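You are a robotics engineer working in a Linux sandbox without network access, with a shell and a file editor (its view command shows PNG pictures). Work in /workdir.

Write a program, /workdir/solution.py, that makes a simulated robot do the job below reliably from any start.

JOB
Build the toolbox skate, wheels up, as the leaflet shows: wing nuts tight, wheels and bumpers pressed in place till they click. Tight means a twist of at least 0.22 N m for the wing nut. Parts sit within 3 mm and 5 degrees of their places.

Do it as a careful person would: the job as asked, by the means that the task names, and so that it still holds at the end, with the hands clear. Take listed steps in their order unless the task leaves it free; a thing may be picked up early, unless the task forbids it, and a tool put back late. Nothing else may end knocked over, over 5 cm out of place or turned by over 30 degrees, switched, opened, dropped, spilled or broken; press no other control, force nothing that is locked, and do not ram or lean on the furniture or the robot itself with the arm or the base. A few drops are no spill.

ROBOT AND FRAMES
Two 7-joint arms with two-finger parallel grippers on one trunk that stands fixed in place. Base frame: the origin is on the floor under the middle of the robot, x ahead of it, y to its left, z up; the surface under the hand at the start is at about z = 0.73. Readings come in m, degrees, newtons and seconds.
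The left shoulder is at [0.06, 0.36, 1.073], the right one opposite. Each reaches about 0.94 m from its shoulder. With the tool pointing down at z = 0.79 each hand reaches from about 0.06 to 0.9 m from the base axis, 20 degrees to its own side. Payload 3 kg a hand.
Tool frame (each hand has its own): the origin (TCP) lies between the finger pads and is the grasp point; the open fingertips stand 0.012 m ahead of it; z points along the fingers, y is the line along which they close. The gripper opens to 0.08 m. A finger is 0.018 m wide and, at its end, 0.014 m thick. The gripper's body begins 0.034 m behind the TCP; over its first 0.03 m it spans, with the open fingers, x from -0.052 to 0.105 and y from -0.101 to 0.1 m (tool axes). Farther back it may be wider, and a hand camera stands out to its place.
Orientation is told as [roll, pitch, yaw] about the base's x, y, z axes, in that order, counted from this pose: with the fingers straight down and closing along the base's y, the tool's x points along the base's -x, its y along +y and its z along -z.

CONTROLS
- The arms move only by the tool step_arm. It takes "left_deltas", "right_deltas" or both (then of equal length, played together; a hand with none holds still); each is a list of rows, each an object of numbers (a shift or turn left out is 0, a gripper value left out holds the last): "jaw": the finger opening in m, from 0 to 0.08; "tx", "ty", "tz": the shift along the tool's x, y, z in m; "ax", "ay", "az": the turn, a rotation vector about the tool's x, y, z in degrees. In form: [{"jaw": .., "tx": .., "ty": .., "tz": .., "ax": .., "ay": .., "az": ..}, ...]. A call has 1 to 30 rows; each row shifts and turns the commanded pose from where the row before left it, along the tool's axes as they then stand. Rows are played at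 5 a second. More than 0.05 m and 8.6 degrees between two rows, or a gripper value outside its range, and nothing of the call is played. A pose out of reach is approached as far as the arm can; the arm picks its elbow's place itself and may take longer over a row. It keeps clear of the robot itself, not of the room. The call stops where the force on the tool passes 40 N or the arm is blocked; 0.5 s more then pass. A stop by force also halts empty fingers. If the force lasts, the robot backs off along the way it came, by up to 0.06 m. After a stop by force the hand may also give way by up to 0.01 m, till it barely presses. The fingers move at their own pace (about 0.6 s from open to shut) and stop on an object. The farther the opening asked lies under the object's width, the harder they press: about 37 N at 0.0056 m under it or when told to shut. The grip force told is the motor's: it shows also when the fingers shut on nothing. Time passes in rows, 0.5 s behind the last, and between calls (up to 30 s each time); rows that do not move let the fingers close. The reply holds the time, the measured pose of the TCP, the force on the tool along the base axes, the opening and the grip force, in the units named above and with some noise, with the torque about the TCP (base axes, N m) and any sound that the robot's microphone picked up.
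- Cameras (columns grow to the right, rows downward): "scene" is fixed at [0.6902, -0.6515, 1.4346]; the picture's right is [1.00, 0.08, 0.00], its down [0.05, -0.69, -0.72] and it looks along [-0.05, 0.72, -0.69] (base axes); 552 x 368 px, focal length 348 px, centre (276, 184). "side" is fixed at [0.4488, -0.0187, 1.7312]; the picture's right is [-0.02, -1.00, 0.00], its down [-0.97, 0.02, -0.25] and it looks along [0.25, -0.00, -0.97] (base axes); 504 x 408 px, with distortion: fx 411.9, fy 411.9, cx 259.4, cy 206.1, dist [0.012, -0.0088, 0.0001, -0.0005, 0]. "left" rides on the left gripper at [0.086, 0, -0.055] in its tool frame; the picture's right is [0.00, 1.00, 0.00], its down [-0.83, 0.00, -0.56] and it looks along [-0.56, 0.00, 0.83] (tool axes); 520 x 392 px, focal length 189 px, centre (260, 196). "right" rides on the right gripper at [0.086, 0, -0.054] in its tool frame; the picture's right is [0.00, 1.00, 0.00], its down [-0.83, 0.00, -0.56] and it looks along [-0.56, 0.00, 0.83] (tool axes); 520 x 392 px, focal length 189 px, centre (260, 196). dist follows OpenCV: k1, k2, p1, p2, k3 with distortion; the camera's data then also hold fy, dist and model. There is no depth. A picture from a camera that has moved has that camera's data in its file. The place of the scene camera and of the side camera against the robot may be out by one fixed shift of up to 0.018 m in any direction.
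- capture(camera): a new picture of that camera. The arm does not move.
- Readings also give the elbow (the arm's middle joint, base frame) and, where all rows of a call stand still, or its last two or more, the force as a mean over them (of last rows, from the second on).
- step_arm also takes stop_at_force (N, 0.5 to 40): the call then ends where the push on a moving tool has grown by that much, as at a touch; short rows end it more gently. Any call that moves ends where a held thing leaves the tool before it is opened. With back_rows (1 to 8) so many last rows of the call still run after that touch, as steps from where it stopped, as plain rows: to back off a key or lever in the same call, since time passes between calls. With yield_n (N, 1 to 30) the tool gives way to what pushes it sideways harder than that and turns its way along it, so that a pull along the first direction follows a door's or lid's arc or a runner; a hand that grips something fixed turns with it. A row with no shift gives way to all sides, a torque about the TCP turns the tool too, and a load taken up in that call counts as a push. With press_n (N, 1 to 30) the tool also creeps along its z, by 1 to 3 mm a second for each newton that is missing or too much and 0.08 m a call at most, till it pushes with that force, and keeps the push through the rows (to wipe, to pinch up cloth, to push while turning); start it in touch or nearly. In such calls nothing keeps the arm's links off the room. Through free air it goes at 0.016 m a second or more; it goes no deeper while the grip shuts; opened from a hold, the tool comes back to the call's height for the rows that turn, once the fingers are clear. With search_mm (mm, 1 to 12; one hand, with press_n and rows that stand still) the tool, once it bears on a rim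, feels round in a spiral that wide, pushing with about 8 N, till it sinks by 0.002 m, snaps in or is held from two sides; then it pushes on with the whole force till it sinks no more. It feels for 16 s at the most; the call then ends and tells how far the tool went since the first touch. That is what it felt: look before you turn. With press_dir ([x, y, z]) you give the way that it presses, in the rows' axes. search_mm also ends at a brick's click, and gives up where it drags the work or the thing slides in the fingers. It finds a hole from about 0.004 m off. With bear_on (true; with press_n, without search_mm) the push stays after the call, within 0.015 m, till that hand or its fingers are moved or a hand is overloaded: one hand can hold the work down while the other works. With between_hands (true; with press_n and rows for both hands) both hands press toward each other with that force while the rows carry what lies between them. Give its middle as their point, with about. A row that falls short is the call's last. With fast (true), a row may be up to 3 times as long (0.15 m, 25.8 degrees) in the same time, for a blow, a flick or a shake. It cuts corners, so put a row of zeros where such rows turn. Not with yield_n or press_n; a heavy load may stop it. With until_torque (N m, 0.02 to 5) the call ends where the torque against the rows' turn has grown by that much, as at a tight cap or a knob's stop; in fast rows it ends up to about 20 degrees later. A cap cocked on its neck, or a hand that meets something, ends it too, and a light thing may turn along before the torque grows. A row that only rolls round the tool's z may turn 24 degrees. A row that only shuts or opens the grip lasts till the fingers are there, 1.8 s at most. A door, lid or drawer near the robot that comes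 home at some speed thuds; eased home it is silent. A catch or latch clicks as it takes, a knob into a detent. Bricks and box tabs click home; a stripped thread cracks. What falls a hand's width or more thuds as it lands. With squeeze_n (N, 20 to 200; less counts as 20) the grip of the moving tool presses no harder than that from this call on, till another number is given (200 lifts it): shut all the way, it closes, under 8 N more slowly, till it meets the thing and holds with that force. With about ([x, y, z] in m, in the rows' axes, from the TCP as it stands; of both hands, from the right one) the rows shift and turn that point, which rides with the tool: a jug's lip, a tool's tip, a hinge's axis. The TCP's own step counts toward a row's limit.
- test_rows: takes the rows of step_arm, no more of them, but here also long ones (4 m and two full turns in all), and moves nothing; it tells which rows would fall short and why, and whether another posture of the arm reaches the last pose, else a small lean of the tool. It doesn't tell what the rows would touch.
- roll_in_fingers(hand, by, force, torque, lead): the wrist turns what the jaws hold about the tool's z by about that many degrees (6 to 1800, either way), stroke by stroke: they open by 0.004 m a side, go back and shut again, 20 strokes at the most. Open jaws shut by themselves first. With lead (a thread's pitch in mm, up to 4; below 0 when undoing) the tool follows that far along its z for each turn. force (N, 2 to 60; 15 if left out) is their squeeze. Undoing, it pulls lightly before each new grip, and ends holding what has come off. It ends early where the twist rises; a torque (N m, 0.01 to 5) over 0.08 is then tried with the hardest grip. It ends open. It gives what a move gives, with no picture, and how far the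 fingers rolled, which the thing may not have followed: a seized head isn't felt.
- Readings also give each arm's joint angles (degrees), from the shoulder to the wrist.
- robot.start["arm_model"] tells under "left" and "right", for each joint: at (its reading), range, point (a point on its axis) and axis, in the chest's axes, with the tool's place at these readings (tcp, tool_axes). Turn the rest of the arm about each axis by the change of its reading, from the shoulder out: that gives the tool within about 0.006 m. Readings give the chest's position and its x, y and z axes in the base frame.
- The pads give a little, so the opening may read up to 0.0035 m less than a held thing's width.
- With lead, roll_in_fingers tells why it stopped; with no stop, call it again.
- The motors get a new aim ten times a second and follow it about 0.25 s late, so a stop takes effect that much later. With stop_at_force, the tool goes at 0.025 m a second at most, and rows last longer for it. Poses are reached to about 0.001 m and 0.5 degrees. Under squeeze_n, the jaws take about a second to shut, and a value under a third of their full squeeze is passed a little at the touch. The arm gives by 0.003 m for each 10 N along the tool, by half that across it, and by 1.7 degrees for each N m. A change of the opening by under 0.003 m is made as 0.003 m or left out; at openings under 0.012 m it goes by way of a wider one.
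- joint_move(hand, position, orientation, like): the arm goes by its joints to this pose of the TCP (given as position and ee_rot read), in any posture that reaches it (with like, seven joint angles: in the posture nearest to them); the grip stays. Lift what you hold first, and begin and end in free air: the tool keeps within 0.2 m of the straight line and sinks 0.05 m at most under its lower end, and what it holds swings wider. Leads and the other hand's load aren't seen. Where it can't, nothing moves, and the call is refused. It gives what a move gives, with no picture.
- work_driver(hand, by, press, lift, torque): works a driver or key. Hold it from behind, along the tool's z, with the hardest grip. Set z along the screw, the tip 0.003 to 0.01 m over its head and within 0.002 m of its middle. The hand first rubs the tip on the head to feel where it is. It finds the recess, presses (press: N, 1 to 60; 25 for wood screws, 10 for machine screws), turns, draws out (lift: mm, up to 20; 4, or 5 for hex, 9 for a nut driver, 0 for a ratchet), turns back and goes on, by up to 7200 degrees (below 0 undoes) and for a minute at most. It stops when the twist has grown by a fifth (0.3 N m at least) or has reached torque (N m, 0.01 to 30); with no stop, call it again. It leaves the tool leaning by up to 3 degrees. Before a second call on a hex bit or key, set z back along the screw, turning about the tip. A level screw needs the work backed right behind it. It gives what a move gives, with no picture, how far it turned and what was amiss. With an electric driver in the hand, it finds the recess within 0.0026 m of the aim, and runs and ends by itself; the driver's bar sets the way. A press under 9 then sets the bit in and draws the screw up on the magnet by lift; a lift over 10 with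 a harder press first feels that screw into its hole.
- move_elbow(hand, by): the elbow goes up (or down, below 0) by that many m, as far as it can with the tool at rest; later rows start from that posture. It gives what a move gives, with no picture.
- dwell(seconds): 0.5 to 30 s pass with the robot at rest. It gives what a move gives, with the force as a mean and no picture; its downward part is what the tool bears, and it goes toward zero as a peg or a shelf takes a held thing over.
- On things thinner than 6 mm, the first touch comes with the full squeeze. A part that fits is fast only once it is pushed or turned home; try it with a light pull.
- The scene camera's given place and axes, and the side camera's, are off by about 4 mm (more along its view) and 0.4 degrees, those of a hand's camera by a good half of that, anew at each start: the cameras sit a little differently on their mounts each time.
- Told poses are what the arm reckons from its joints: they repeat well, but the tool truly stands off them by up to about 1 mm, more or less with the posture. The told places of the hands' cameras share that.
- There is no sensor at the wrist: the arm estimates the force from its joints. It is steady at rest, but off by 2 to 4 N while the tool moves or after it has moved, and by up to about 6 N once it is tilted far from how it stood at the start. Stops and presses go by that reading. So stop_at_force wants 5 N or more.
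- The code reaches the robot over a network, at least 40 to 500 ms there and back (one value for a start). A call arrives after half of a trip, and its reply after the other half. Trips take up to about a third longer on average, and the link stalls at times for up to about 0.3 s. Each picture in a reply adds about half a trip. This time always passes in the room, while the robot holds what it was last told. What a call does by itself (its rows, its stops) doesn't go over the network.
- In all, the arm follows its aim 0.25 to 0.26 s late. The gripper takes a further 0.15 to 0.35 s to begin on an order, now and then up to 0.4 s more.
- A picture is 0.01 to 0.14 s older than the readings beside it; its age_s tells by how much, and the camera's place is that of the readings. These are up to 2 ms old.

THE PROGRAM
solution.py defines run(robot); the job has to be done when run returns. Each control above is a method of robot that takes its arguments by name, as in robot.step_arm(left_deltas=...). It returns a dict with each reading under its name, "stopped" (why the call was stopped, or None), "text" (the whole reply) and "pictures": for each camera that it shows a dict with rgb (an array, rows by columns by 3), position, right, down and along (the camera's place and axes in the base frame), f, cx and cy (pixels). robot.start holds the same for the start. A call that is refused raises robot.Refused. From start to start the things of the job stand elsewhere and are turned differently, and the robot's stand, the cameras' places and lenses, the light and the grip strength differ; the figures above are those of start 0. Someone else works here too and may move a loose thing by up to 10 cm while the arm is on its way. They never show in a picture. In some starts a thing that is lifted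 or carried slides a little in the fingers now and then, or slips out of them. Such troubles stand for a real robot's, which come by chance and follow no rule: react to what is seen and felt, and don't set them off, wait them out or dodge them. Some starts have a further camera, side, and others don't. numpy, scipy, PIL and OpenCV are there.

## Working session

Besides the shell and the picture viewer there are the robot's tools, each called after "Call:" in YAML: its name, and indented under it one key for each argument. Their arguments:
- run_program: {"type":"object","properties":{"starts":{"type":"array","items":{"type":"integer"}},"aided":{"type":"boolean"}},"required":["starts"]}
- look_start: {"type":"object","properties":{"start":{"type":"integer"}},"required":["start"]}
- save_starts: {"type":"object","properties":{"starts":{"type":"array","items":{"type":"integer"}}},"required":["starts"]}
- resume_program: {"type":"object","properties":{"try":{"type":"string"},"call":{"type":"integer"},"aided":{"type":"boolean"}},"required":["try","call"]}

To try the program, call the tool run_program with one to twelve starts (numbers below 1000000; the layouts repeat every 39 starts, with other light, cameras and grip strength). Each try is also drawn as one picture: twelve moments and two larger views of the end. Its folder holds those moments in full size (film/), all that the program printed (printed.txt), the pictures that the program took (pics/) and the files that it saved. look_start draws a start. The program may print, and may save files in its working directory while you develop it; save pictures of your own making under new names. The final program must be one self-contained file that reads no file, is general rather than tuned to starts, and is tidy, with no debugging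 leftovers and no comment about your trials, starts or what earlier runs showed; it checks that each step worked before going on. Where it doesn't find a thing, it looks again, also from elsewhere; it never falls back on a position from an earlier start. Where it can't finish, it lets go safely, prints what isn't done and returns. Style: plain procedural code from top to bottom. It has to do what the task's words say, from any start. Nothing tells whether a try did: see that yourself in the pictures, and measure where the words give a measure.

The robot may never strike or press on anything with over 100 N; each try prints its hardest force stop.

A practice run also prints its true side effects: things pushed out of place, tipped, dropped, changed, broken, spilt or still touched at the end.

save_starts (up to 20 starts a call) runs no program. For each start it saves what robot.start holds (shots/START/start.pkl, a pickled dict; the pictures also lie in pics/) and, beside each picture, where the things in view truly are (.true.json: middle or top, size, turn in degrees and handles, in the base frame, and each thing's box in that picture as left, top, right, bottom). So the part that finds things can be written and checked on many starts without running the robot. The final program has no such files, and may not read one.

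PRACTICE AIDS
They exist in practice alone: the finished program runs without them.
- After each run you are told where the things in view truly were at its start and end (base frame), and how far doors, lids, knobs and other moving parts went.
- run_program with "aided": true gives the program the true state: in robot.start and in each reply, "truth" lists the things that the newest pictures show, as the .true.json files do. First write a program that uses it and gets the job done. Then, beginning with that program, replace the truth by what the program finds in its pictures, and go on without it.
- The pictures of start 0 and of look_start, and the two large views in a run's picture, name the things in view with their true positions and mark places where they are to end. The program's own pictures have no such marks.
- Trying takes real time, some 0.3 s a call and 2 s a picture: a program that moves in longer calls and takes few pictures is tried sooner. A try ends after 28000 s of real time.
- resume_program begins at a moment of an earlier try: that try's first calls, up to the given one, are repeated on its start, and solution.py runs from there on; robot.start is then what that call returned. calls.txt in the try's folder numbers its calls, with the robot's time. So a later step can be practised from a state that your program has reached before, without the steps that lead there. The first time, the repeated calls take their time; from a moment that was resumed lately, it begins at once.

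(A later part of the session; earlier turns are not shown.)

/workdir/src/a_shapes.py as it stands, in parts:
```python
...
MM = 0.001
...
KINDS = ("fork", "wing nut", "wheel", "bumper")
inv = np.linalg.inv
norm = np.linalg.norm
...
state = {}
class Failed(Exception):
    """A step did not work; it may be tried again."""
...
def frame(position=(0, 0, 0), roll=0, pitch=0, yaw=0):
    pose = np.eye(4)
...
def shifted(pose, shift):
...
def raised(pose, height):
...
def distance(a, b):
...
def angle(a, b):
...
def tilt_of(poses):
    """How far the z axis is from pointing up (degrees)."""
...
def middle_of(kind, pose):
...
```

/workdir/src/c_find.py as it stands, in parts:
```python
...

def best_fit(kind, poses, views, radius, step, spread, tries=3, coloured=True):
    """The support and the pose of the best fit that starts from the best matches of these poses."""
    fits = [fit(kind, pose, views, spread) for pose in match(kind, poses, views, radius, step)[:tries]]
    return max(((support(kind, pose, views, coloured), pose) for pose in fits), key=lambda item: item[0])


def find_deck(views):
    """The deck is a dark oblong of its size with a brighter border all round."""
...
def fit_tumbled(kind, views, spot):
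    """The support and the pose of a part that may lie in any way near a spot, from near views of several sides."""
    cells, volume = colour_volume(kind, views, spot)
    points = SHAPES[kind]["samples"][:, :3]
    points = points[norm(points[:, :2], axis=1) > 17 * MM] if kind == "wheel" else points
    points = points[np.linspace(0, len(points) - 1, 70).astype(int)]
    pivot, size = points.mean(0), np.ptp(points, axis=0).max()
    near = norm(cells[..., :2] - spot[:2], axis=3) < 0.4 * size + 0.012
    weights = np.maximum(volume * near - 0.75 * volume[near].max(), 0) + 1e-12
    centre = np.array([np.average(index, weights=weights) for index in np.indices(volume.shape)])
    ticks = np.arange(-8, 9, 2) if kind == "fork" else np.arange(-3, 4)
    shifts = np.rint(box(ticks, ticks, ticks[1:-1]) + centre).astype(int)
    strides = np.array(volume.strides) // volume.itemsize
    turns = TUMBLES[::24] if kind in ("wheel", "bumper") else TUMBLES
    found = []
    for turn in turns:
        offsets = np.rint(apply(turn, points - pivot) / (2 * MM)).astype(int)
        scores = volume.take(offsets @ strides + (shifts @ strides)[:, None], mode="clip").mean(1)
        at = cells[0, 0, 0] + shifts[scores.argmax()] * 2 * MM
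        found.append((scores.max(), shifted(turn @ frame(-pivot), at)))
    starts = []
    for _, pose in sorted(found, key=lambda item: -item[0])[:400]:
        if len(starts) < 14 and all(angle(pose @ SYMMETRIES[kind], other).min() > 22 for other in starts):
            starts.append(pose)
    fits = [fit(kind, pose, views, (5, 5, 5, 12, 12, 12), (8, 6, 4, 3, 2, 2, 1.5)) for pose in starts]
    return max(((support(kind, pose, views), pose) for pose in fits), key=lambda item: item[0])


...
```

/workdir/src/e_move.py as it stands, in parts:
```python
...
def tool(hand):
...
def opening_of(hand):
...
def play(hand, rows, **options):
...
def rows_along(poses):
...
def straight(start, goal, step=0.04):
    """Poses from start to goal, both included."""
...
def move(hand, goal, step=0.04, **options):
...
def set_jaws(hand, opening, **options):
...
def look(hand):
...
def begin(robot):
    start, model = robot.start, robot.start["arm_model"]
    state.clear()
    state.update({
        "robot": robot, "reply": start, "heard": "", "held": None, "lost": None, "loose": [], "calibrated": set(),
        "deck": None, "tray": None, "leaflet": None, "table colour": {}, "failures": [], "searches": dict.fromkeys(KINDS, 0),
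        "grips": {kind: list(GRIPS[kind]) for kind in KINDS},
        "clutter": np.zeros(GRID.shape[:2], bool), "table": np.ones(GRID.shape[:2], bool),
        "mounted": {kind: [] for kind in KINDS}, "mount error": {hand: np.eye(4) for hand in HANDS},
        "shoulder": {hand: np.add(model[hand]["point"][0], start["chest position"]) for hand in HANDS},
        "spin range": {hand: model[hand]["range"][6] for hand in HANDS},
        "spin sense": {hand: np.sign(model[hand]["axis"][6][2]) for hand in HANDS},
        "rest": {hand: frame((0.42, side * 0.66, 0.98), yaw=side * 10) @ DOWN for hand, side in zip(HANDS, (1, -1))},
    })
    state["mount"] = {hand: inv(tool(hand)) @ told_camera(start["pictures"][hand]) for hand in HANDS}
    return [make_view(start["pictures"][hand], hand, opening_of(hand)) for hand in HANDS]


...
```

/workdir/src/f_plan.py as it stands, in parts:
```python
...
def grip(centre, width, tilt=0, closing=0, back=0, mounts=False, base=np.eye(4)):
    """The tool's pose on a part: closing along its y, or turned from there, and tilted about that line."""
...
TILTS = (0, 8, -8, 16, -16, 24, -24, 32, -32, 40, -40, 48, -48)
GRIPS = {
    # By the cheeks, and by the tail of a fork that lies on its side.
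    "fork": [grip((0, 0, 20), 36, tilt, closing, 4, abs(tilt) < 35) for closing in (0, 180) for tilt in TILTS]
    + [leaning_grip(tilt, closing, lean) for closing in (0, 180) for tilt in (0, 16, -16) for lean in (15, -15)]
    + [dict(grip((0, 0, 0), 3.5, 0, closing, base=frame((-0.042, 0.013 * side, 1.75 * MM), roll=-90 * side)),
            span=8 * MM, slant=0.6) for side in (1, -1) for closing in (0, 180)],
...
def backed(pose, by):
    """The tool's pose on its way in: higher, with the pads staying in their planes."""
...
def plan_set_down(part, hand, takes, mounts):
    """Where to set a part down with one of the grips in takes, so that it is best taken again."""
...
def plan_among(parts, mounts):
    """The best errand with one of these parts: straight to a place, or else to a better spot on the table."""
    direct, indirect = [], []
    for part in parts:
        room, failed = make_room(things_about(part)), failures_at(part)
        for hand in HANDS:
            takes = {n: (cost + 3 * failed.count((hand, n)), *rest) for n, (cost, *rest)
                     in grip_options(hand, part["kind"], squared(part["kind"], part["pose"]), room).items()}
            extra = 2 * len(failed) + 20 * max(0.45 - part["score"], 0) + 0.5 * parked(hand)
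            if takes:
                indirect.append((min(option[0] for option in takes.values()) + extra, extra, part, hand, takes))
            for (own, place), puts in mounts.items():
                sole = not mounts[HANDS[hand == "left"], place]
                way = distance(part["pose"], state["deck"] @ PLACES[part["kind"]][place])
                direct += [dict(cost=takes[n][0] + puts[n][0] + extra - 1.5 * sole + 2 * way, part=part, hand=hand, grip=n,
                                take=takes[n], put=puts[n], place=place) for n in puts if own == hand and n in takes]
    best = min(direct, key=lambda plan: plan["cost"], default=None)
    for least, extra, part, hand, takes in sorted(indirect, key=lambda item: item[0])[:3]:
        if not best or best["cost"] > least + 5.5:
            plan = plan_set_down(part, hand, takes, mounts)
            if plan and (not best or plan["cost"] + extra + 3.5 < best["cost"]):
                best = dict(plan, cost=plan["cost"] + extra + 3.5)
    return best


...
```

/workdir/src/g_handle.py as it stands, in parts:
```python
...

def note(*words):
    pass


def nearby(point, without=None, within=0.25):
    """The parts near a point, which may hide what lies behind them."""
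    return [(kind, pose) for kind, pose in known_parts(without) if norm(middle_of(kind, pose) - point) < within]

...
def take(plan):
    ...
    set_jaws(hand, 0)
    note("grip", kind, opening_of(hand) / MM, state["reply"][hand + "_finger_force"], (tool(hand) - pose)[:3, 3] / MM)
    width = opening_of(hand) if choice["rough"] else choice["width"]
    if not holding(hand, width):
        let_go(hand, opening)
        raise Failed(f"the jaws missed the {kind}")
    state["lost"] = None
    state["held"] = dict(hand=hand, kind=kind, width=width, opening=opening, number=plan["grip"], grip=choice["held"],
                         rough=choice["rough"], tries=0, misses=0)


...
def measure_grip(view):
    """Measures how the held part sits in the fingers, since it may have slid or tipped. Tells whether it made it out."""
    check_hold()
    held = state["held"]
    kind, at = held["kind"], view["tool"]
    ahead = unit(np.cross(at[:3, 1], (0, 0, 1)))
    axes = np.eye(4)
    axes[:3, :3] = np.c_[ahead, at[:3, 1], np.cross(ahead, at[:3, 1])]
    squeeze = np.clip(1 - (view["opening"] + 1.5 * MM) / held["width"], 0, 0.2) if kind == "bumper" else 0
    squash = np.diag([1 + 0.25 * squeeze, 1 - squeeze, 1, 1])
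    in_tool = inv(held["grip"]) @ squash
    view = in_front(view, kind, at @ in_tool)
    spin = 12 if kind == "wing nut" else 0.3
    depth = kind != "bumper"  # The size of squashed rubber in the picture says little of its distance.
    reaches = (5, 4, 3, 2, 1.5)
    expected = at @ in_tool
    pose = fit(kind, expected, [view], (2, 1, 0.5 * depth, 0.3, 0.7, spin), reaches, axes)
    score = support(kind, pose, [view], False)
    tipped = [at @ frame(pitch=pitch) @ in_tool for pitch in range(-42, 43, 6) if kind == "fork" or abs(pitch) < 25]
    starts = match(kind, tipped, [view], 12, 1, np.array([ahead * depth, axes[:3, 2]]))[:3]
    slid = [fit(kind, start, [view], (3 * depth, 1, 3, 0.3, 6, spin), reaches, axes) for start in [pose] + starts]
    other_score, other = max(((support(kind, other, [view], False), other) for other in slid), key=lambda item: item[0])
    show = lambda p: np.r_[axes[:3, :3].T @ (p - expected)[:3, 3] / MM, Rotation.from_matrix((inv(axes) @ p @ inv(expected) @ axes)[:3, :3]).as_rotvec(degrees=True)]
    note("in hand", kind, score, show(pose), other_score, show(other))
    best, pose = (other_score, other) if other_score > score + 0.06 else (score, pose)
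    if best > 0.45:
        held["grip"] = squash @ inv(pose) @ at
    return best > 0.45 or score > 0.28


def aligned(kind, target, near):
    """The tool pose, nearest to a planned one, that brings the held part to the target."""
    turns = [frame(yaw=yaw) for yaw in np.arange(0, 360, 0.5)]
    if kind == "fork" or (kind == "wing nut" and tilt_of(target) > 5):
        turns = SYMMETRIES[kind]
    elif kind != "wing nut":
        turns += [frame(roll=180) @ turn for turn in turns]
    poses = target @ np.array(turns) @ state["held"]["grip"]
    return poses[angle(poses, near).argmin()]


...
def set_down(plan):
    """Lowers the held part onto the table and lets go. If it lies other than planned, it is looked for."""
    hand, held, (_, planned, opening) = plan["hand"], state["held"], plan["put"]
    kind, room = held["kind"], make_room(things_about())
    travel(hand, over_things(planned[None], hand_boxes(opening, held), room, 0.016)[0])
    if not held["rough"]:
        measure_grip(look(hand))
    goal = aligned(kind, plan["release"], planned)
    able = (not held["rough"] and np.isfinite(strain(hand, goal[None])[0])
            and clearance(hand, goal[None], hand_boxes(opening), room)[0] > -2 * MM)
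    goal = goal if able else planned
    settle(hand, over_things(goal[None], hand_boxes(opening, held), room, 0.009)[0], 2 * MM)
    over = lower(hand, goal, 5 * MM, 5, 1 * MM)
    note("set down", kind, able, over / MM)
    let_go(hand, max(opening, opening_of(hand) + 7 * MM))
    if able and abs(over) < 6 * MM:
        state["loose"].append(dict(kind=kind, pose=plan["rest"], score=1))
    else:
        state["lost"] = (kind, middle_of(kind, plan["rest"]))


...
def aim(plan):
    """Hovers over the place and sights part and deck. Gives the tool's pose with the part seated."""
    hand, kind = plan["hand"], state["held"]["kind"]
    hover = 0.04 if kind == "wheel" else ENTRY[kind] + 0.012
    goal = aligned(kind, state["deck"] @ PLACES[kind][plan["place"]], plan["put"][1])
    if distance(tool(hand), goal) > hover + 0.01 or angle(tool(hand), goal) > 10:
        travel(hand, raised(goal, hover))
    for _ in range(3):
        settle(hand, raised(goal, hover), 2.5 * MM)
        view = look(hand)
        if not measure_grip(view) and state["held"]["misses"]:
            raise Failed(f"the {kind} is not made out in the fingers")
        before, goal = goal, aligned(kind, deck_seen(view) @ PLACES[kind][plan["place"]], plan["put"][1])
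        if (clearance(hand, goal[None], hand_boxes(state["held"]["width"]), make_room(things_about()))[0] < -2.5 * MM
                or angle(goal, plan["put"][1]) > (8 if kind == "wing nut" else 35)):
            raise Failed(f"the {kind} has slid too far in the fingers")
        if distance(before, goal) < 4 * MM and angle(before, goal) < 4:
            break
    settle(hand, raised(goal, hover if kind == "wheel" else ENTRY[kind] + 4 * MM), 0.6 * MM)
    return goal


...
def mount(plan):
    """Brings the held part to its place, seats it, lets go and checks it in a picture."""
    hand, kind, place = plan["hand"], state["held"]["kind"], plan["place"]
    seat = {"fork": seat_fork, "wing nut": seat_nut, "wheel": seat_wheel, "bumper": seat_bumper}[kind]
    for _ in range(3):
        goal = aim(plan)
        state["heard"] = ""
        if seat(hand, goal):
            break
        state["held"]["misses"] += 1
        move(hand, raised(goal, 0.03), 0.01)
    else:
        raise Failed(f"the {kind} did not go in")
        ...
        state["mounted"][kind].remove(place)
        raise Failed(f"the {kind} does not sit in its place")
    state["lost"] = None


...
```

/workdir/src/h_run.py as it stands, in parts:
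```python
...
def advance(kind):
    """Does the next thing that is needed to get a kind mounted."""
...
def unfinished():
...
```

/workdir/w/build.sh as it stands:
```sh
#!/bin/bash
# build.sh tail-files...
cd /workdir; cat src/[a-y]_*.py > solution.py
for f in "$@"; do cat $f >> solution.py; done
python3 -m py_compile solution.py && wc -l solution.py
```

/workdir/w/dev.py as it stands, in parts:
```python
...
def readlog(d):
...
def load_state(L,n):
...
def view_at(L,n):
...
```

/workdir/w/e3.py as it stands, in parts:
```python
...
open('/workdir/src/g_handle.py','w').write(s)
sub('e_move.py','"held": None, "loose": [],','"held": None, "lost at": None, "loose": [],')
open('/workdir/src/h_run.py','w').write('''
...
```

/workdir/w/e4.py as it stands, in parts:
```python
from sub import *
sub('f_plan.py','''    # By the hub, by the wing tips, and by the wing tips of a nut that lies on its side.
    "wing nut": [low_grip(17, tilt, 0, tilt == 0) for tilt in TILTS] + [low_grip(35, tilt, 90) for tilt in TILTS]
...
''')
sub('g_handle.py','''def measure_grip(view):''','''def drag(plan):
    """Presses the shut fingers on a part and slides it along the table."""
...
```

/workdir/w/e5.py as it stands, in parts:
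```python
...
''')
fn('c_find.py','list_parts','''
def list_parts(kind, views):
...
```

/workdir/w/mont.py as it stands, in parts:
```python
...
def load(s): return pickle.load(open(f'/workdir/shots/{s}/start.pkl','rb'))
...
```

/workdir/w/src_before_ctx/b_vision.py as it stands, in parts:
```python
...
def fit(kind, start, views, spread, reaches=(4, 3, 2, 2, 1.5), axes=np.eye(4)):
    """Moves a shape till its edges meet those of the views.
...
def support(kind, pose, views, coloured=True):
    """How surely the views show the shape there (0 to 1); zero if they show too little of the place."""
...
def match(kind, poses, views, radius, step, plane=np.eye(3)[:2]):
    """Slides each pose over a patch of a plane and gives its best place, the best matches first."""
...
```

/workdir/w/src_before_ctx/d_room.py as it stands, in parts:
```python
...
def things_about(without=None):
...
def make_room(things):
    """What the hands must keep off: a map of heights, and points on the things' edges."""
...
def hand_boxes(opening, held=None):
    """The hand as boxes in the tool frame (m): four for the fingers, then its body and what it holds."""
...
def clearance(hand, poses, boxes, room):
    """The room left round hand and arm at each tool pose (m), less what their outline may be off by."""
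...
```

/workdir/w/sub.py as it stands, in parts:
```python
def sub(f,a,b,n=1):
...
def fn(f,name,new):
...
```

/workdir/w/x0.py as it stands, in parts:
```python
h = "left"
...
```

```bash
cd /workdir/src; PYTHONPATH=/workdir/w python3 - <<'E'
from sub import *
f='g_handle.py'
fn(f,'let_go','''
def hangs_on(held):
    """Whether the part is still seen against one of the open fingers."""
    view = look(held["hand"])
    aside = (view["opening"] - held["width"]) / 2
    poses = [view["tool"] @ frame((0, k * aside, 0)) @ inv(held["grip"]) for k in (1, -1)]
    score = best_fit(held["kind"], poses, [view], 4, 1, (2, 2, 2, 3, 3, 3), 2, False)[0]
    note("hangs", score)
    return score > 0.6


def let_go(hand, opening):
    """Opens the jaws and draws the hand back. A pad can catch in a fork's slot; a push downward frees it."""
    held, state["held"] = state["held"], None
    if held and held["hooked"]:
        set_jaws(hand, opening_of(hand) + 5 * MM)
        move(hand, raised(tool(hand), -0.015), 2 * MM, stop_at_force=22)
    rows = rows_along(straight(tool(hand), backed(tool(hand), 0.045), 0.015))
    play(hand, [{"jaw": float(min(opening, 0.08))}] + rows + [{}])
    if held and held["kind"] == "fork" and hangs_on(held):
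        set_jaws(hand, 0)
        state["held"] = dict(held, hooked=True, tries=0)
        raise Failed("the fork stayed on a finger")
''')
sub(f,'tries=0, misses=0)','tries=0, misses=0, hooked=False)')
sub(f,'''    tipped = [at @ frame(pitch=pitch) @ in_tool for pitch in range(-42, 43, 6) if kind == "fork" or abs(pitch) < 25]
''','''    tipped = [at @ frame(pitch=pitch) @ in_tool @ frame(yaw=yaw) for pitch in range(-42, 43, 6)
              for yaw in (range(-30, 31, 10) if kind == "wing nut" else [0]) if kind == "fork" or abs(pitch) < 25]
''')
sub(f,'''        if (clearance(hand, goal[None], hand_boxes(state["held"]["width"]), make_room(things_about()))[0] < -2.5 * MM
                or angle(goal, plan["put"][1]) > (8 if kind == "wing nut" else 35)):
''','''        askew = kind == "wing nut" and (tilt_of(goal) < 172 or norm(inv(state["held"]["grip"])[:2, 3]) > 5 * MM)
        gap = clearance(hand, goal[None], hand_boxes(state["held"]["width"]), make_room(things_about()))[0]
        if askew or gap < -2.5 * MM or angle(goal, plan["put"][1]) > 35:
''')
sub(f,'''    if able and abs(over) < 6 * MM:
''','''    state["moves"] += 1
    state["failures"] = [failure for failure in state["failures"] if norm(failure[1] - middle_of(kind, plan["rest"])) > 0.04]
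    if able and abs(over) < 6 * MM:
''')
sub(f,'''        raise Failed(f"the {kind} does not sit in its place")
    state["lost"] = None
''','''        raise Failed(f"the {kind} does not sit in its place")
    state.update(lost=None, moves=0)
''')
sub('e_move.py','''"deck": None, "tray": None,''','''"moves": 0, "deck": None, "tray": None,''')
sub('f_plan.py','''    for least, extra, part, hand, takes in sorted(indirect, key=lambda item: item[0])[:3]:
        if not best or best["cost"] > least + 5.5:
            plan = plan_set_down(part, hand, takes, mounts)
            if plan and (not best or plan["cost"] + extra + 3.5 < best["cost"]):
                best = dict(plan, cost=plan["cost"] + extra + 3.5)
''','''    detour = 3.5 + 2 * max(state["moves"] - 1, 0)
    for least, extra, part, hand, takes in sorted(indirect, key=lambda item: item[0])[:3]:
        if not best or best["cost"] > least + detour + 2:
            plan = plan_set_down(part, hand, takes, mounts)
            if plan and (not best or plan["cost"] + extra + detour < best["cost"]):
                best = dict(plan, cost=plan["cost"] + extra + detour)
''')
sub('f_plan.py','''    # By the cheeks, and by the tail of a fork that lies on its side.
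    "fork": [grip((0, 0, 20), 36, tilt, closing, 4, abs(tilt) < 35) for closing in (0, 180) for tilt in TILTS]
''','''    # By the cheeks, under their slots unless it takes more reach, and by the tail of a fork that lies on its side.
    "fork": [grip((0, 0, 19.5), 36, tilt, closing, 4.5 * (abs(tilt) > 35), abs(tilt) < 35) for closing in (0, 180) for tilt in TILTS]
''')
E
cd ../w; cat t21.py; ls; grep -l "plan_next" *.py
```

```text
exec(open('dev.py').read())
def cases(kind='bumper'):
    for d in sorted(glob.glob('/workdir/runs/01[34]_*')):
        d=os.path.basename(d);L=None;num=None;first=False
        if not os.path.exists(f'/workdir/runs/{d}/notes.txt'): continue
        for line in open(f'/workdir/runs/{d}/notes.txt'):
            w=line.split()
            if w[2]=='PLAN': num=int(w[6]) if w[3]==kind else None;first=True
            if w[2:5]==['in','hand',kind] and first and num is not None and num<len(GRIPS[kind]):
                first=False;L=L or readlog(d);n=int(w[0]);load_state(L,n)
                yield d,n,num,view_at(L,n)
def scaled(sx,sy,sz=1):
    body=lathe([(14,-7),(17,-4.5),(17,4.5),(14,7)],n=48)*(sx,sy,sz)
    return shape([body],[(ring(5.35,7*k,n=16)*(sx,sy,sz),k) for k in (1,-1)],2)
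if __name__=='__main__':
    S={(sx,sy):scaled(sx,sy) for sx in (0.96,1,1.04,1.08) for sy in (.82,.86,.9,.94,1)}
    ims=[]
    for d,n,num,v in cases():
        if not d.startswith('014'): continue
        at=v['tool'];exp=at@inv(GRIPS['bumper'][num]['held']);res=[]
        ahead=unit(np.cross(at[:3,1],(0,0,1)));axes=np.eye(4);axes[:3,:3]=np.c_[ahead,at[:3,1],np.cross(ahead,at[:3,1])]
        for k,s in S.items():
            SHAPES['bumper']=s
            p=fit('bumper',exp,[v],(1,1,.5,.3,.7,.3),(5,4,3,2,1.5),axes);res.append((support('bumper',p,[v],False),k,axes[:3,:3].T@(p-exp)[:3,3]/MM,p))
        res.sort(key=lambda r:-r[0]);print(d,n,num,'w %.1f'%(v['opening']/MM),*['%.2f %s %s'%(r[0],r[1],r[2].round(1)) for r in res[:2]])
        SHAPES['bumper']=S[res[0][1]];ims.append(crop(v,[('bumper',res[0][3])],apply(at,np.array([0,0,.005])),45,4))
    sheet(ims[::3][:12],4)
a.txt
b.txt
base.py
bird.py
build.sh
dev.py
e1.py
e2.py
e3.py
e4.py
e5.py
exp1.py
fixed0.pkl
fixed1.pkl
fs.py
jt.py
keep_solution.py
lg.py
logger.py
m.png
m2.png
meas.py
meas2.py
meas3.py
meas4.py
mont.py
o0
o1
pic.py
replay.py
src_before_ctx
st14.pkl
st16.pkl
st17.pkl
st18.pkl
st19.pkl
st2.pkl
st23.pkl
st24.pkl
st27.pkl
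st3.pkl
st35.pkl
st38.pkl
st5.pkl
sub.py
sv21.png
sv3.png
sv31.png
sv5.png
t.py
t10.py
t11.py
t12.py
t13.py
t14.py
t15.py
t16.py
t17.py
t18.py
t2.py
t20.py
t21.py
t22.py
t23.py
t24.py
t25.py
t3.py
t30.py
t4.py
t5.py
t6.py
t7.py
t8.py
t8a.txt
t8b.txt
t9.py
tail.py
tail_s.py
trk.py
up.py
v1.py
x0.py
x1.py
xdeck.npy
xs.py
zoom.py
e2.py
e3.py
e4.py
keep_solution.py
t8.py
```

```bash
cd /workdir/w; cat > t31.py <<'E'
exec(open('dev.py').read())
mode=sys.argv[1];out=[]
for d in sorted(glob.glob('/workdir/runs/01[56]_*')):
    d=os.path.basename(d);L=readlog(d);num=None
    for line in open(f'/workdir/runs/{d}/notes.txt'):
        w=line.replace('wing nut','nut').split();n=int(w[0])
        if n>330: break
        if w[2]=='PLAN': num=int(w[6]);hand=w[4];first=True
        if mode=='nut' and w[2:5]==['in','hand','nut'] and num<len(GRIPS['wing nut']):
            load_state(L,n);v=view_at(L,n);c=GRIPS['wing nut'][num];state['held']=dict(hand=v['hand'],kind='wing nut',width=c['width'],grip=c['held'],opening=.05)
            note=lambda *w: (out.append(w[2]),(w[4]>w[2]+.06 or w[2]<.55) and print(d,n,num,'%.2f'%w[2],w[3].round(1),'%.2f'%w[4],w[5].round(1),'<<<' if w[4]>w[2]+.06 else ''))
            t=time.time();measure_grip(v);t=time.time()-t
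        if mode=='fork' and w[2:4]==['seat','fork'] and first:
            first=False;load_state(L,n)
            while not [e for e in L if e[0]==n and e[1]=='capture']: n-=1
            v=view_at(L,n);c=GRIPS['fork'][num];look=lambda h:v
            g=shifted(c['held'],(0,0,.0045*(num<26)));note=lambda *w: out.append(round(w[1],2))
            hangs_on(dict(hand=hand,kind='fork',width=c['width'],grip=g))
print(np.sort(out).round(2))
E
(python3 t31.py nut > a.txt &  python3 t31.py fork > b.txt; wait); cat a.txt b.txt
```

```text
015_start101 94 17 0.70 [ 0.1 -0.1  0.3  0.   0.1  5.2] 0.76 [-2.8  0.2  1.4 -0.1  1.7  1.7] <<<
015_start113 245 28 0.41 [ 1.6 -0.6  0.2  0.  -0.1 -3.4] 0.74 [  0.2  -0.7   1.3  -0.1   0.3 -21.4] <<<
015_start113 255 0 0.44 [ 1.3 -0.2  0.1 -0.   0.   0.1] 0.67 [  2.1  -0.6  -0.1   0.2  -1.6 -12.5] <<<
015_start113 265 0 0.40 [ 0.6 -0.6  0.1  0.  -0.  -2.1] 0.67 [ -0.8  -0.7   1.4   0.3  -1.7 -22.5] <<<
015_start80 255 0 0.22 [-0.8 -0.4 -0.1  0.   0.1  1. ] 0.60 [  6.3  -0.9  11.7  -0.3   2.8 -23.5] <<<
015_start81 180 31 0.40 [ 2.4 -0.1  0.2 -0.   0.   7.7] 0.81 [ 0.9 -0.1  1.6 -0.2 -0.4 33.6] <<<
015_start81 190 0 0.41 [ 0.9 -0.1  0.1 -0.  -0.1 -2.3] 0.79 [-0.8 -0.1  1.5 -0.  -0.3 20.7] <<<
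015_start81 230 32 0.37 [ 0.1 -0.4  0.   0.   0.   0.2] 0.67 [ -0.2  -0.1   0.1  -0.2   1.4 -20.2] <<<
015_start82 150 0 0.41 [ 0.3  0.2  0.  -0.   0.1 -1.1] 0.81 [-0.2  0.3  3.5 -0.  -0.9 -0.8] <<<
015_start82 152 0 0.49 [-0.6  0.2 -0.   0.  -0.1 -0.1] 0.77 [-0.5  0.2  3.7 -0.  -0.8 -0.2] <<<
015_start88 102 0 0.25 [ 1.3 -0.   0.1  0.  -0.   1. ] 0.71 [-0.4 -0.4  3.4 -0.1 -0.4 21.6] <<<
015_start88 104 0 0.24 [ 0.1  0.2  0.  -0.  -0.   1.3] 0.70 [ 1.9 -0.2  1.8 -0.2 -1.5 21.6] <<<
016_start123 130 0 0.71 [ 2.3 -0.   0.3  0.  -0.   0.5] 0.78 [ 0.5 -0.   1.7 -0.   0.9  0.5] <<<
016_start126 222 0 0.21 [-0.8  0.4 -0.1 -0.   0.  -0.3] 0.66 [  5.5   0.6   2.5  -0.1   0.4 -19.7] <<<
016_start126 231 0 0.21 [ 0.8  0.4  0.1 -0.  -0.  -0. ] 0.63 [  4.9   0.5   2.9  -0.2   0.6 -20.1] <<<
016_start126 240 0 0.23 [-0.1  0.5 -0.  -0.   0.1  2.1] 0.72 [ 12.9   0.9   1.2   2.2 -12.4 -18.9] <<<
016_start126 258 31 0.40 [0.7 0.5 0.  0.  0.  3.2] 0.80 [ 1.6  0.5 -0.7 -0.  -0.8 36.2] <<<
016_start126 268 1 0.38 [ 1.5  0.6  0.1 -0.  -0.1  0.4] 0.66 [ 0.   0.9  1.7  0.7  2.1 21.9] <<<
016_start126 278 1 0.45 [ 1.2  0.4  0.1 -0.  -0.   0.3] 0.70 [-1.6  0.8  2.7  0.2  2.3 11.7] <<<
016_start128 291 0 0.67 [-1.  -0.7 -0.2 -0.   0.1 -0.5] 0.74 [ 1.1 -0.8 -1.6 -0.  -0.4 -0.3] <<<
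[0.21 0.21 0.22 0.23 0.24 0.25 0.37 0.38 0.4  0.4  0.4  0.41 0.41 0.41 0.44 0.45 0.49 0.63 0.65 0.66 0.66 0.66 0.67 0.67 0.67 0.68 0.68 0.69 0.69 0.69 0.69 0.69 0.69
 0.7  0.7  0.7  0.7  0.7  0.7  0.7  0.71 0.71 0.71 0.71 0.72 0.72 0.72 0.72 0.72 0.72 0.72 0.72 0.72 0.72 0.73 0.73 0.73 0.73 0.73 0.74 0.74 0.74 0.74 0.74 0.74 0.74
 0.74 0.75 0.75 0.75 0.75 0.75 0.75 0.75 0.76 0.76 0.76 0.76 0.76 0.76 0.77 0.77 0.77 0.77 0.78 0.78 0.78 0.79 0.79 0.79 0.8  0.8  0.82]
[0.18 0.18 0.18 0.19 0.19 0.19 0.19 0.19 0.2  0.2  0.2  0.2  0.21 0.21 0.21 0.21 0.21 0.22 0.22 0.22 0.22 0.23 0.23 0.23 0.24 0.24 0.24 0.24 0.24 0.24 0.24 0.25 0.25
 0.25 0.25 0.26 0.26 0.26 0.26 0.27 0.27 0.27 0.28 0.29 0.3  0.31 0.31 0.31 0.32 0.32 0.33 0.34 0.34 0.34 0.34 0.35 0.35 0.35 0.37 0.37 0.38 0.39 0.43 0.84 0.87]
```

```bash
cd /workdir/src; PYTHONPATH=/workdir/w python3 - <<'E'
from sub import *
f='g_handle.py'
s=open(f).read()
i=s.index('    spin = 12 if kind');j=s.index('def aligned')
s=s[:i]+'''    spin = 8 if kind == "wing nut" else 0.3
    depth = kind != "bumper"  # The size of squashed rubber in the picture says little of its distance.
    reaches = (5, 4, 3, 2, 1.5)
    spun = [in_tool @ frame(yaw=yaw) for yaw in (range(-36, 37, 12) if kind == "wing nut" else [0])]
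    kept = [fit(kind, at @ start, [view], (2, 1, 0.5 * depth, 0.3, 0.7, spin), reaches, axes) for start in spun]
    score, pose = best_supported(kind, kept, [view], False)
    tipped = [at @ frame(pitch=pitch) @ start for start in spun for pitch in range(-42, 43, 6) if kind == "fork" or abs(pitch) < 25]
    starts = match(kind, tipped, [view], 12, 1, np.array([ahead * depth, axes[:3, 2]]))[:3]
    slid = [fit(kind, start, [view], (3 * depth, 1, 3, 0.3, 6, spin), reaches, axes) for start in [pose] + starts]
    slid_score, slid_pose = best_supported(kind, slid, [view], False)
    note("in hand", kind, score, shown(axes, pose, at @ in_tool), slid_score, shown(axes, slid_pose, at @ in_tool))
    if slid_score > score + 0.06:
        score, pose = slid_score, slid_pose
    if score > 0.45:
        held["grip"] = squash @ inv(pose) @ at
    return score > 0.45


'''+s[j:]
s=s.replace('''def note(*words):
    pass
''','''def note(*words):
    pass


def shown(axes, p, expected):
    return np.r_[axes[:3, :3].T @ (p - expected)[:3, 3] / MM, Rotation.from_matrix((inv(axes) @ p @ inv(expected) @ axes)[:3, :3]).as_rotvec(degrees=True)]
''')
open(f,'w').write(s)
f='c_find.py'
sub(f,'''def best_fit(''','''def best_supported(kind, poses, views, coloured=True):
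    """The support and the pose, among these, that the views show best."""
    return max(((support(kind, pose, views, coloured), pose) for pose in poses), key=lambda item: item[0])


def best_fit(''')
sub(f,'''    return max(((support(kind, pose, views, coloured), pose) for pose in fits), key=lambda item: item[0])


def find_deck''','''    return best_supported(kind, fits, views, coloured)


def find_deck''')
sub(f,'''    return max(((support(kind, pose, views), pose) for pose in fits), key=lambda item: item[0])''','''    return best_supported(kind, fits, views)''')
E
cd ../w; sed -i 's/(w\[4\]>w\[2\]+.06 or w\[2\]<.55)/(w[4]>w[2]+.06 or w[2]<.55 or abs(w[3][5])>10)/' t31.py; python3 t31.py nut; cat t8.py; cat e4.py
```

```text
015_start101 94 17 0.70 [-0.3  0.4  0.3 -0.  -0.1 -1.3] 0.76 [-3.   0.2  1.5 -0.   1.6  1.8] <<<
015_start113 245 28 0.71 [  1.6  -0.6   0.3   0.   -0.  -21.6] 0.73 [  0.9  -0.7   0.9  -0.    0.2 -21.5] 
015_start113 255 0 0.64 [  1.6  -0.6   0.2   0.   -0.  -12.3] 0.67 [  1.6  -0.6   0.3   0.2  -1.4 -12.5] 
015_start113 265 0 0.66 [  0.8  -0.8   0.2   0.1  -0.  -21.5] 0.66 [  0.2  -0.6   0.7   0.5  -2.1 -22.8] 
015_start80 255 0 0.22 [-0.8 -0.4 -0.1  0.   0.1  1. ] 0.58 [ 10.4  -0.2   9.5   0.7  -3.4 -28. ] <<<
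015_start81 180 31 0.78 [ 2.4 -0.1  0.2  0.  -0.  32.9] 0.82 [ 0.9 -0.1  1.6  0.1 -0.3 34. ] 
015_start81 190 0 0.78 [ 1.  -0.2  0.1  0.1 -0.2 20.8] 0.78 [ 1.3 -0.3  0.1 -0.4 -2.5 22. ] 
015_start81 230 32 0.68 [ -0.1  -0.    0.1   0.1   0.1 -20.5] 0.69 [ -1.7   0.1   2.2  -0.6   2.5 -21.3] 
015_start82 150 0 0.41 [ 0.3  0.2  0.  -0.   0.  -1.1] 0.81 [-0.2  0.3  3.5 -0.  -0.9 -0.8] <<<
015_start82 152 0 0.49 [-0.6  0.2 -0.   0.  -0.1 -0.1] 0.77 [-0.5  0.2  3.7 -0.  -0.8 -0.2] <<<
015_start88 102 0 0.40 [ 1.6  0.7  0.1 -0.   0.  14. ] 0.72 [-0.3 -0.4  3.3 -0.1 -0.5 21.6] <<<
015_start88 104 0 0.46 [ 2.9  0.3  0.3  0.  -0.1 18.2] 0.71 [ 1.5 -0.2  2.2 -0.5 -2.1 21.5] <<<
016_start123 130 0 0.71 [ 2.3 -0.   0.3  0.  -0.   0.5] 0.77 [ 0.4 -0.   1.7 -0.   0.9  0.5] <<<
016_start126 222 0 0.29 [  1.4   0.1   0.1  -0.   -0.  -13.9] 0.66 [  6.1   0.6   2.2  -0.1   0.2 -19.9] <<<
016_start126 231 0 0.28 [  1.   -0.1   0.1  -0.    0.  -12.8] 0.62 [  7.8   0.5   1.2  -0.   -0.2 -20.1] <<<
016_start126 240 0 0.26 [-1.1 -0.1 -0.1  0.1  0.  40.8] 0.73 [ 13.2   1.1   1.    3.  -12.  -18.9] <<<
016_start126 258 31 0.81 [ 0.6  0.5  0.1  0.2 -0.  36.4] 0.80 [-0.4  0.5  0.8  0.4  0.4 36.4] 
016_start126 268 1 0.63 [ 1.6  0.8  0.2  0.1 -0.1 21.7] 0.65 [ 0.4  0.9  1.3  0.5  1.9 21.6] 
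016_start126 278 1 0.65 [ 1.3  0.7  0.1  0.1 -0.1 12.3] 0.68 [ 0.6  0.8  0.8  0.3  1.7 12. ] 
016_start128 291 0 0.67 [-1.  -0.7 -0.2 -0.   0.1 -0.5] 0.74 [ 1.1 -0.8 -1.6 -0.  -0.4 -0.3] <<<
[0.22 0.26 0.28 0.29 0.4  0.41 0.46 0.49 0.63 0.63 0.64 0.65 0.65 0.66 0.66 0.66 0.66 0.67 0.67 0.67 0.68 0.68 0.68 0.69 0.69 0.7  0.7  0.7  0.7  0.7  0.7  0.7  0.71
 0.71 0.71 0.71 0.71 0.71 0.71 0.71 0.71 0.72 0.72 0.72 0.72 0.72 0.73 0.73 0.73 0.73 0.73 0.73 0.73 0.73 0.73 0.74 0.74 0.74 0.74 0.74 0.74 0.74 0.74 0.74 0.74 0.75
 0.75 0.75 0.75 0.75 0.75 0.76 0.76 0.76 0.76 0.76 0.76 0.76 0.77 0.77 0.77 0.78 0.78 0.78 0.78 0.79 0.79 0.79 0.79 0.8  0.8  0.81 0.81]
exec(open('dev.py').read())
FX={**pickle.load(open('fixed0.pkl','rb')),**pickle.load(open('fixed1.pkl','rb'))}
def true_pose(k,t,tray):
    c=np.array(t['centre'])
    if k=='fork': return frame((c[0],c[1],TABLE),yaw=t['yaw']+90)@frame((.026,0,0))
    if k=='wheel':
        if t['tilt']<20: return frame(c,pitch=90,yaw=t['yaw'])
        return frame(c,pitch=90-t['tilt'],yaw=t['yaw'])
    return frame((c[0],c[1],TABLE+.007*(k=='bumper')),yaw=t['yaw'])
def setup(s):
    begin(FakeRobot(shot(s)));D,T,_=FX[s];state['reply']=dict(state['reply'])
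    if s==3: T=D@frame((.160,.015,-.008),yaw=-10.1)
    state.update(deck=D,tray=T,leaflet=D@frame((.222 if s==5 else .236,0,-.002),pitch=-60))
    d=GRID-D[:2,3];state['table']=(d[...,0]>-.35)&(d[...,0]<.4)&(d[...,1]<.44)&(d[...,1]>-.75)
    for k in KINDS:
        for t in truth(s):
            if t['name']==NAME[k]: state['loose'].append(dict(kind=k,pose=true_pose(k,t,T),score=.8,failures=0))
    state['clutter']=state['table']&(d[...,1]<-.47)&(d[...,0]>-.1)
def put(h,P):
    e=Rotation.from_matrix((P@inv(DOWN))[:3,:3]).as_euler('xyz',degrees=True)
    state['reply'][h+'_position']=P[:3,3];state['reply'][h+'_ee_rot']=e;state['reply'][h+'_joint angles']=[0]*6+[posture(h,P[None])[3][0]]
def way(h,goal,op,held=None):
    o=HANDS[h=='left'];r=''
    for hh,g,bx in ((o,state['rest'][o],hand_boxes(.05)),(h,goal,hand_boxes(op,held))):
        if distance(tool(hh),g)>.001:
            try: W=plan_way(hh,tool(hh),g,bx,make_room(things_about()),held is not None and hh==h)
            except Failed:
                r+='!way'+('P' if hh==o else '')
            put(hh,g)
    return r
if __name__=='__main__':
  for s in map(int,sys.argv[1:]):
    setup(s);t0=time.time();out=[]
    for k in KINDS:
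        o=[]
        for it in range(14):
            if len(state['mounted'][k])==4: break
            p=plan_next(k)
            if p is None: o.append('NONE'+str([q['pose'][:3,3].round(3).tolist() for q in state['loose'] if q['kind']==k]));state['loose']=[q for q in state['loose'] if q['kind']!=k];state['mounted'][k]=[0,1,2,3];break
            if p['grip'] is None:
                o.append('drag%.0f/%.0f'%(norm(p['shift'])*1000,180-tilt_of(p['touch']))+way(p['hand'],raised(p['touch'],.05),0));p['part']['pose']=shifted(p['part']['pose'],p['shift']);continue
            h=p['hand'];w=way(h,raised(p['take'][1],.05),p['take'][2]);put(h,p['take'][1])
            state['loose']=[q for q in state['loose'] if q is not p['part']]
            held=dict(kind=k,grip=GRIPS[k][p['grip']]['held'])
            w+=way(h,raised(p['put'][1],.04 if k=='wheel' and p['place'] is not None else .025 if p['place'] is not None else .015),GRIPS[k][p['grip']]['width'],held)
            if p['place'] is None: p['part']['pose']=p['rest'];state['loose'].append(p['part']);put(h,p['put'][1])
            else: state['mounted'][k].append(p['place']);put(h,raised(p['put'][1],.045))
            o.append(h[0].upper()+(str(p['place']) if p['place'] is not None else '_' if k!='wheel' or abs(p['rest'][2,2])>.5 else '^')+('(%.0f)'%max(p['take'][0],p['put'][0]) if max(p['take'][0],p['put'][0])>3.5 else '')+w)
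        out.append(' '.join(o))
    print(s,' | '.join(out),'%.0fs'%(time.time()-t0),flush=True)
from sub import *
sub('f_plan.py','''    # By the hub, by the wing tips, and by the wing tips of a nut that lies on its side.
    "wing nut": [low_grip(17, tilt, 0, tilt == 0) for tilt in TILTS] + [low_grip(35, tilt, 90) for tilt in TILTS]
''','''    # By the hub, by the wing tips, askew so that the jaws turn it, and by the wing tips of a nut on its side.
    "wing nut": [low_grip(17, tilt, 0, tilt == 0) for tilt in TILTS] + [low_grip(35, tilt, 90) for tilt in TILTS]
    + [dict(low_grip(17, tilt), pose=low_grip(17, tilt, closing)["pose"], span=26 * MM)
       for tilt in TILTS[:1] + TILTS[5:] for closing in (15, -15, 30, -30, 45, -45)]
''')
sub('f_plan.py','''def failures_at(part):''','''def plan_drag(part):
    """How to slide a part that no grip reaches into the open, with the shut fingers pressed on it."""
    kind = part["kind"]
    touches = box((-60, -48), (-9, 0, 9), [3.5]) * MM if kind == "fork" and tilt_of(part["pose"]) < 30 else None
    top = np.r_[middle_of(kind, part["pose"])[:2], apply(part["pose"], SHAPES[kind]["corners"])[:, 2].max()]
    leans = np.array([frame(pitch=tilt, yaw=heading) @ DOWN @ frame((-9 * MM * np.sign(tilt), 0, -12 * MM))
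                      for heading in range(0, 360, 15) for tilt in range(-48, 49, 8)])
    poses = np.vstack([shifted(leans, touch + (0, 0, 1.5 * MM))
                       for touch in ([top] if touches is None else apply(part["pose"], touches))])
    room, room_without = make_room(things_about()), make_room(things_about(part))
    for hand in sorted(HANDS, key=lambda hand: norm(state["shoulder"][hand] - top)):
        costs = strain(hand, poses) + (180 - tilt_of(poses)) / 30
        for pose in poses[np.argsort(costs)[:np.isfinite(costs).sum()]]:
            if clearance(hand, pose[None], hand_boxes(0), room)[0] < 1 * MM:
                continue
            boxes = hand_boxes(0, dict(kind=kind, grip=inv(raised(part["pose"], 5 * MM)) @ pose))
            inward = unit((state["shoulder"][hand] - top) * (1, 1, 0))
            for length, aside in ((length, aside) for length in (0.09, 0.06, 0.035) for aside in (0, 25, -25, 50, -50)):
                shift = apply(frame(yaw=aside), inward * length)
                way = np.array(straight(pose, shifted(pose, shift), 0.015)[1:])
                if clearance(hand, way, boxes, room_without).min() > 0:
                    return dict(part=part, hand=hand, grip=None, place=None, cost=0, touch=pose, shift=shift)
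    return None


def failures_at(part):''')
fn('f_plan.py','plan_next','''
def plan_next(kind):
    """The next errand for a kind. Parts that fell on the deck come first, as they may be in the way;
    then far parts, while the arms can still reach low over the deck."""
    mounts = mount_options(kind)
    parts = [part for part in state["loose"] if part["kind"] == kind]
    fresh = [part for part in parts if len(failures_at(part)) < 2]
    fallen = [part for part in fresh if over_deck(middle_of(kind, part["pose"]), 0)]
    far = [part for part in fresh if all(norm((part["pose"][:3, 3] - state["shoulder"][hand])[:2]) > 0.8 for hand in HANDS)]
    for some, may_drag in ((fallen, False), (far, kind == "fork"), (parts, True)):
        plan = plan_among(some, mounts)
        for part in some if may_drag else []:
            plan = plan or plan_drag(part)
        if plan:
            return plan
    return None
''')
sub('g_handle.py','''def measure_grip(view):''','''def drag(plan):
    """Presses the shut fingers on a part and slides it along the table."""
    hand, part = plan["hand"], plan["part"]
    before = middle_of(part["kind"], part["pose"])
    travel(hand, raised(plan["touch"], 0.05), 0)
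    found = refind(part, look(hand))
    forget(part)
    if not found:
        raise Failed(f"the {part['kind']} is not where it was seen")
    touch = shifted(plan["touch"], np.clip(middle_of(part["kind"], part["pose"]) - before, -3 * MM, 3 * MM) * (1, 1, 0))
    move(hand, raised(touch, 0.01), 0.01, stop_at_force=10)
    note("touch", lower(hand, touch, 9 * MM, 5) / MM)
    rows = rows_along(straight(tool(hand), shifted(tool(hand), plan["shift"]), 5 * MM))
    play(hand, rows, press_n=5, press_dir=(-tool(hand)[2, :3]).tolist())
    note("dragged", state["reply"][hand + "_force"], (tool(hand) - touch)[:3, 3] / MM)
    move(hand, raised(tool(hand), 0.05), 0.02)
    state["lost at"] = before + plan["shift"]


def measure_grip(view):''')
sub('h_run.py','''        take(plan)
        set_down(plan) if plan["place"] is None else mount(plan)
''','''        if plan["grip"] is None:
            drag(plan)
        else:
            take(plan)
            set_down(plan) if plan["place"] is None else mount(plan)
''')
```

```bash
cd /workdir/w; sed -e "s/for k in KINDS:\n        o=/X/" t8.py > t32.py; python3 - <<'E'
s=open('t32.py').read()
s=s.replace("    for k in KINDS:\n        o=[]","    for k in KINDS[:1]:\n        o=[]").replace("GRIPS[k][p['grip']]","state['grips'][k][p['grip']]")
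s=s.replace("if __name__=='__main__':","""if os.environ.get('OLD'): GRIPS['fork'][:26]=[grip((0, 0, 20), 36, tilt, closing, 4, abs(tilt) < 35) for closing in (0, 180) for tilt in TILTS]
if __name__=='__main__':""")
s=s.replace("o.append(h[0].upper()+","o.append(h[0].upper()+('p' if p['grip']>=len(GRIPS[k]) else '')+")
open('t32.py','w').write(s)
E
(timeout 560 python3 t32.py $(seq 0 38) > a.txt 2>&1 & OLD=1 timeout 560 python3 t32.py $(seq 0 38) > b.txt 2>&1; wait); paste a.txt b.txt | column -t -s$'\t'
```

```text
bash: column: command not found
```

```bash
cd /workdir/w; paste a.txt b.txt | awk -F'\t' '{printf "%-60s | %s\n",$1,$2}'
```

```text
0 R2 L0 L3 L1 4s                                             | 0 R2 L0 L3 L1 4s
1 R1 L3 L0 L2 4s                                             | 1 R1 L3 L0 L2 4s
2 Lp_(4) L0 L2 R1 L3 23s                                     | 2 Lp_(4) L0 L2 L3 L1 22s
3 Lp_(7) L2 L0 R3 R1(4) 16s                                  | 3 Lp_(7) L2 L0 R3 R1(4) 15s
4 L0 L2 L3 L1 4s                                             | 4 L0 L2 L3 L1 4s
5 R2 L0 L3 L1 4s                                             | 5 R2 L0 L3 L1 4s
6 R2 L1 L0(4) L3 4s                                          | 6 R2 L1 L0 L3 4s
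7 L0 L1 R2 R3 4s                                             | 7 L0 L1 R2 R3 4s
8 L0 L2 R1 L3 4s                                             | 8 L0 L2 R1 L3 4s
9 L0 L1 R2 L3 4s                                             | 9 L0 L1 L3 L2 4s
10 L0 L2 L3 R1 4s                                            | 10 L0 L2 L3 R1 4s
11 L0 R2 L1 L3 4s                                            | 11 L0 R2 L1 L3 4s
12 R2 L3 L1 L0(4) 4s                                         | 12 R2 L1 L3 L0(4) 4s
13 L0 R2 L3 L1 4s                                            | 13 L0 R2 L3 L1 4s
14 Lp_ R2 L3 L0 L1 26s                                       | 14 Lp_ R2 L3 L0 L1 25s
15 L0 L2 L3 R1 4s                                            | 15 L0 L2 L3 R1 4s
16 L1 L0 L3 L2 4s                                            | 16 L1 L0 L3 L2 4s
17 L1(4) L3 R2 L0 3s                                         | 17 L1(4) L3 R2 L0 3s
18 L0 L1 L3 L2 4s                                            | 18 L0 L1 L3 L2 4s
19 L0 L2 L1 L3 4s                                            | 19 L0 L2 L1 L3 3s
20 L0 L1 L3 L2 4s                                            | 20 L0 L1 L3 L2 4s
21 L0 L2 R1 L3 4s                                            | 21 L0 L2 R1 L3 4s
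22 L0 L1 L2 R3 5s                                            | 22 L0 L1 L2 R3 5s
23 Lp_(4) L0 L2 L1 R3 19s                                    | 23 Lp_(4) L0 L2 L1 R3 19s
24 R2 L0 L3 L1 4s                                            | 24 R2 L0 L3 L1 4s
25 L0 L3 L2 L1 4s                                            | 25 L0 L3 L2 L1 5s
26 L0 L2 L3 L1 4s                                            | 26 L0 L2 L3 L1 4s
27 R2 R0 L3 L1 4s                                            | 27 R2 R0 L3 L1 4s
28 L0 L2 L1 L3 4s                                            | 28 L0 L2 L1 L3 4s
29 L0 R3 L2 L1 4s                                            | 29 L0 R3 L2 L1 4s
30 L0 L1 R3 L2 4s                                            | 30 L0 L1 R3 L2 4s
31 L0 R2 L3 L1(6) 4s                                         | 31 L0 R2 L3 L1 4s
32 R3 L1 L2 L0 4s                                            | 32 R3 L1 L2 L0 4s
33 L0 L2 L3 L1 4s                                            | 33 L0 L2 L3 L1 4s
34 L0(4) R2 L3 L1 3s                                         | 34 L0(4) L2 L3 R1 3s
35 R1 L0 L2 L3 4s                                            | 35 R1 L0 L2 L3 4s
36 L0 R1 L3 L2 3s                                            | 36 L0 L2 L3 R1 3s
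37 R2 L0 L1 L3 4s                                            | 37 R2 L0 L1 L3 4s
38 L0(6) L2 L3 R1 3s                                         | 38 L0(6) L2 L3 R1 3s
```

```bash
cd /workdir; cat > w/x1.py <<'E'


_run0 = _run
def _run(robot):
    import pickle, zlib
    x = robot.start["left_position"][0]
    d, n = ("016_start125", 44) if x > 0.58 else ("016_start128", 57)
    f = open(f"/workdir/runs/{d}/log.pkl", "rb"); first = pickle.load(f); last = None
    while True:
        e = pickle.load(f)
        if e[0] > n: break
        if e[1] == "note": last = e
    state.update(pickle.loads(zlib.decompress(last[2])), robot=robot, reply=robot.start, moves=0, grips={k: list(GRIPS[k]) for k in KINDS})
    txt = [l for l in open(f"/workdir/runs/{d}/notes.txt") if "PLAN" in l and int(l.split()[0]) <= n][-1]
    at = np.array(txt.split("[")[1].strip("]\n").split(), float)
    state["loose"] = [p for p in state["loose"] if norm(middle_of(p["kind"], p["pose"]) - at) > 0.005]
    state["held"] = dict(hand="left", kind="fork", width=0.036, opening=0.048, number=0, grip=raised(GRIPS["fork"][0]["held"], 0.0045), rough=False, tries=0, misses=0, hooked=False)
    try: let_go("left", 0.048)
    except Failed as t: note("FAILED", t)
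    for _ in range(8):
        if unfinished()[0] != "fork": break
        try: advance("fork")
        except Failed as t: note("FAILED", t)
E
w/build.sh w/logger.py w/tail.py w/x1.py
```

```text
2068 solution.py
```

Call:
resume_program:
  try: "016_start125"
  call: 44

```text
start 125: the program ran to its end; ended at 272 s after 75 calls; force stops 0; side effects: skate fork3 is still touched; picture: runs/020_start125/film.png
truly, at the start (base frame, m): wheel fork middle [0.47, 0.229, 0.751], turned -170.0 degrees; wheel fork middle [0.572, 0.263, 0.751], turned 10.0 degrees; wheel fork middle [0.808, 0.173, 0.751], turned 153.0 degrees; wheel fork middle [0.795, 0.316, 0.751], turned -89.0 degrees; wing nut middle [0.491, -0.291, 0.739], turned -152.0 degrees; wing nut middle [0.582, -0.295, 0.739], turned -105.0 degrees; wing nut middle [0.646, -0.238, 0.739], turned -28.0 degrees; wing nut middle [0.702, -0.279, 0.739], turned 12.0 degrees; skate wheel middle [0.648, 0.26, 0.75], turned 134.0 degrees; skate wheel middle [0.775, -0.027, 0.76], turned -84.0 degrees; skate wheel middle [0.782, -0.097, 0.76], turned -84.0 degrees; skate wheel middle [0.827, -0.199, 0.749], turned -64.0 degrees; corner bumper middle [0.856, -0.308, 0.737], turned 64.0 degrees; corner bumper middle [0.42, -0.061, 0.737], turned -172.0 degrees; corner bumper middle [0.671, -0.384, 0.737], turned 1.0 degrees; corner bumper middle [0.79, -0.374, 0.737], turned 67.0 degrees
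truly, at the end (base frame, m): wheel fork middle [0.47, 0.229, 0.751], turned -170.0 degrees; wheel fork middle [0.572, 0.263, 0.751], turned 10.0 degrees; wheel fork middle [0.46, 0.059, 0.796], turned -90.0 degrees; wheel fork middle [0.685, 0.078, 0.759], turned 0.0 degrees; wing nut middle [0.491, -0.291, 0.739], turned -152.0 degrees; wing nut middle [0.582, -0.295, 0.739], turned -105.0 degrees; wing nut middle [0.646, -0.238, 0.739], turned -28.0 degrees; wing nut middle [0.702, -0.279, 0.739], turned 12.0 degrees; skate wheel middle [0.648, 0.26, 0.75], turned 134.0 degrees; skate wheel middle [0.775, -0.027, 0.76], turned -84.0 degrees; skate wheel middle [0.782, -0.097, 0.76], turned -84.0 degrees; skate wheel middle [0.827, -0.199, 0.749], turned -64.0 degrees; corner bumper middle [0.856, -0.308, 0.737], turned 64.0 degrees; corner bumper middle [0.42, -0.061, 0.737], turned -172.0 degrees; corner bumper middle [0.671, -0.384, 0.737], turned 1.0 degrees; corner bumper middle [0.79, -0.374, 0.737], turned 67.0 degrees
{'fork': 1, 'wing nut': 0, 'wheel': 0, 'bumper': 0} failures 9
```

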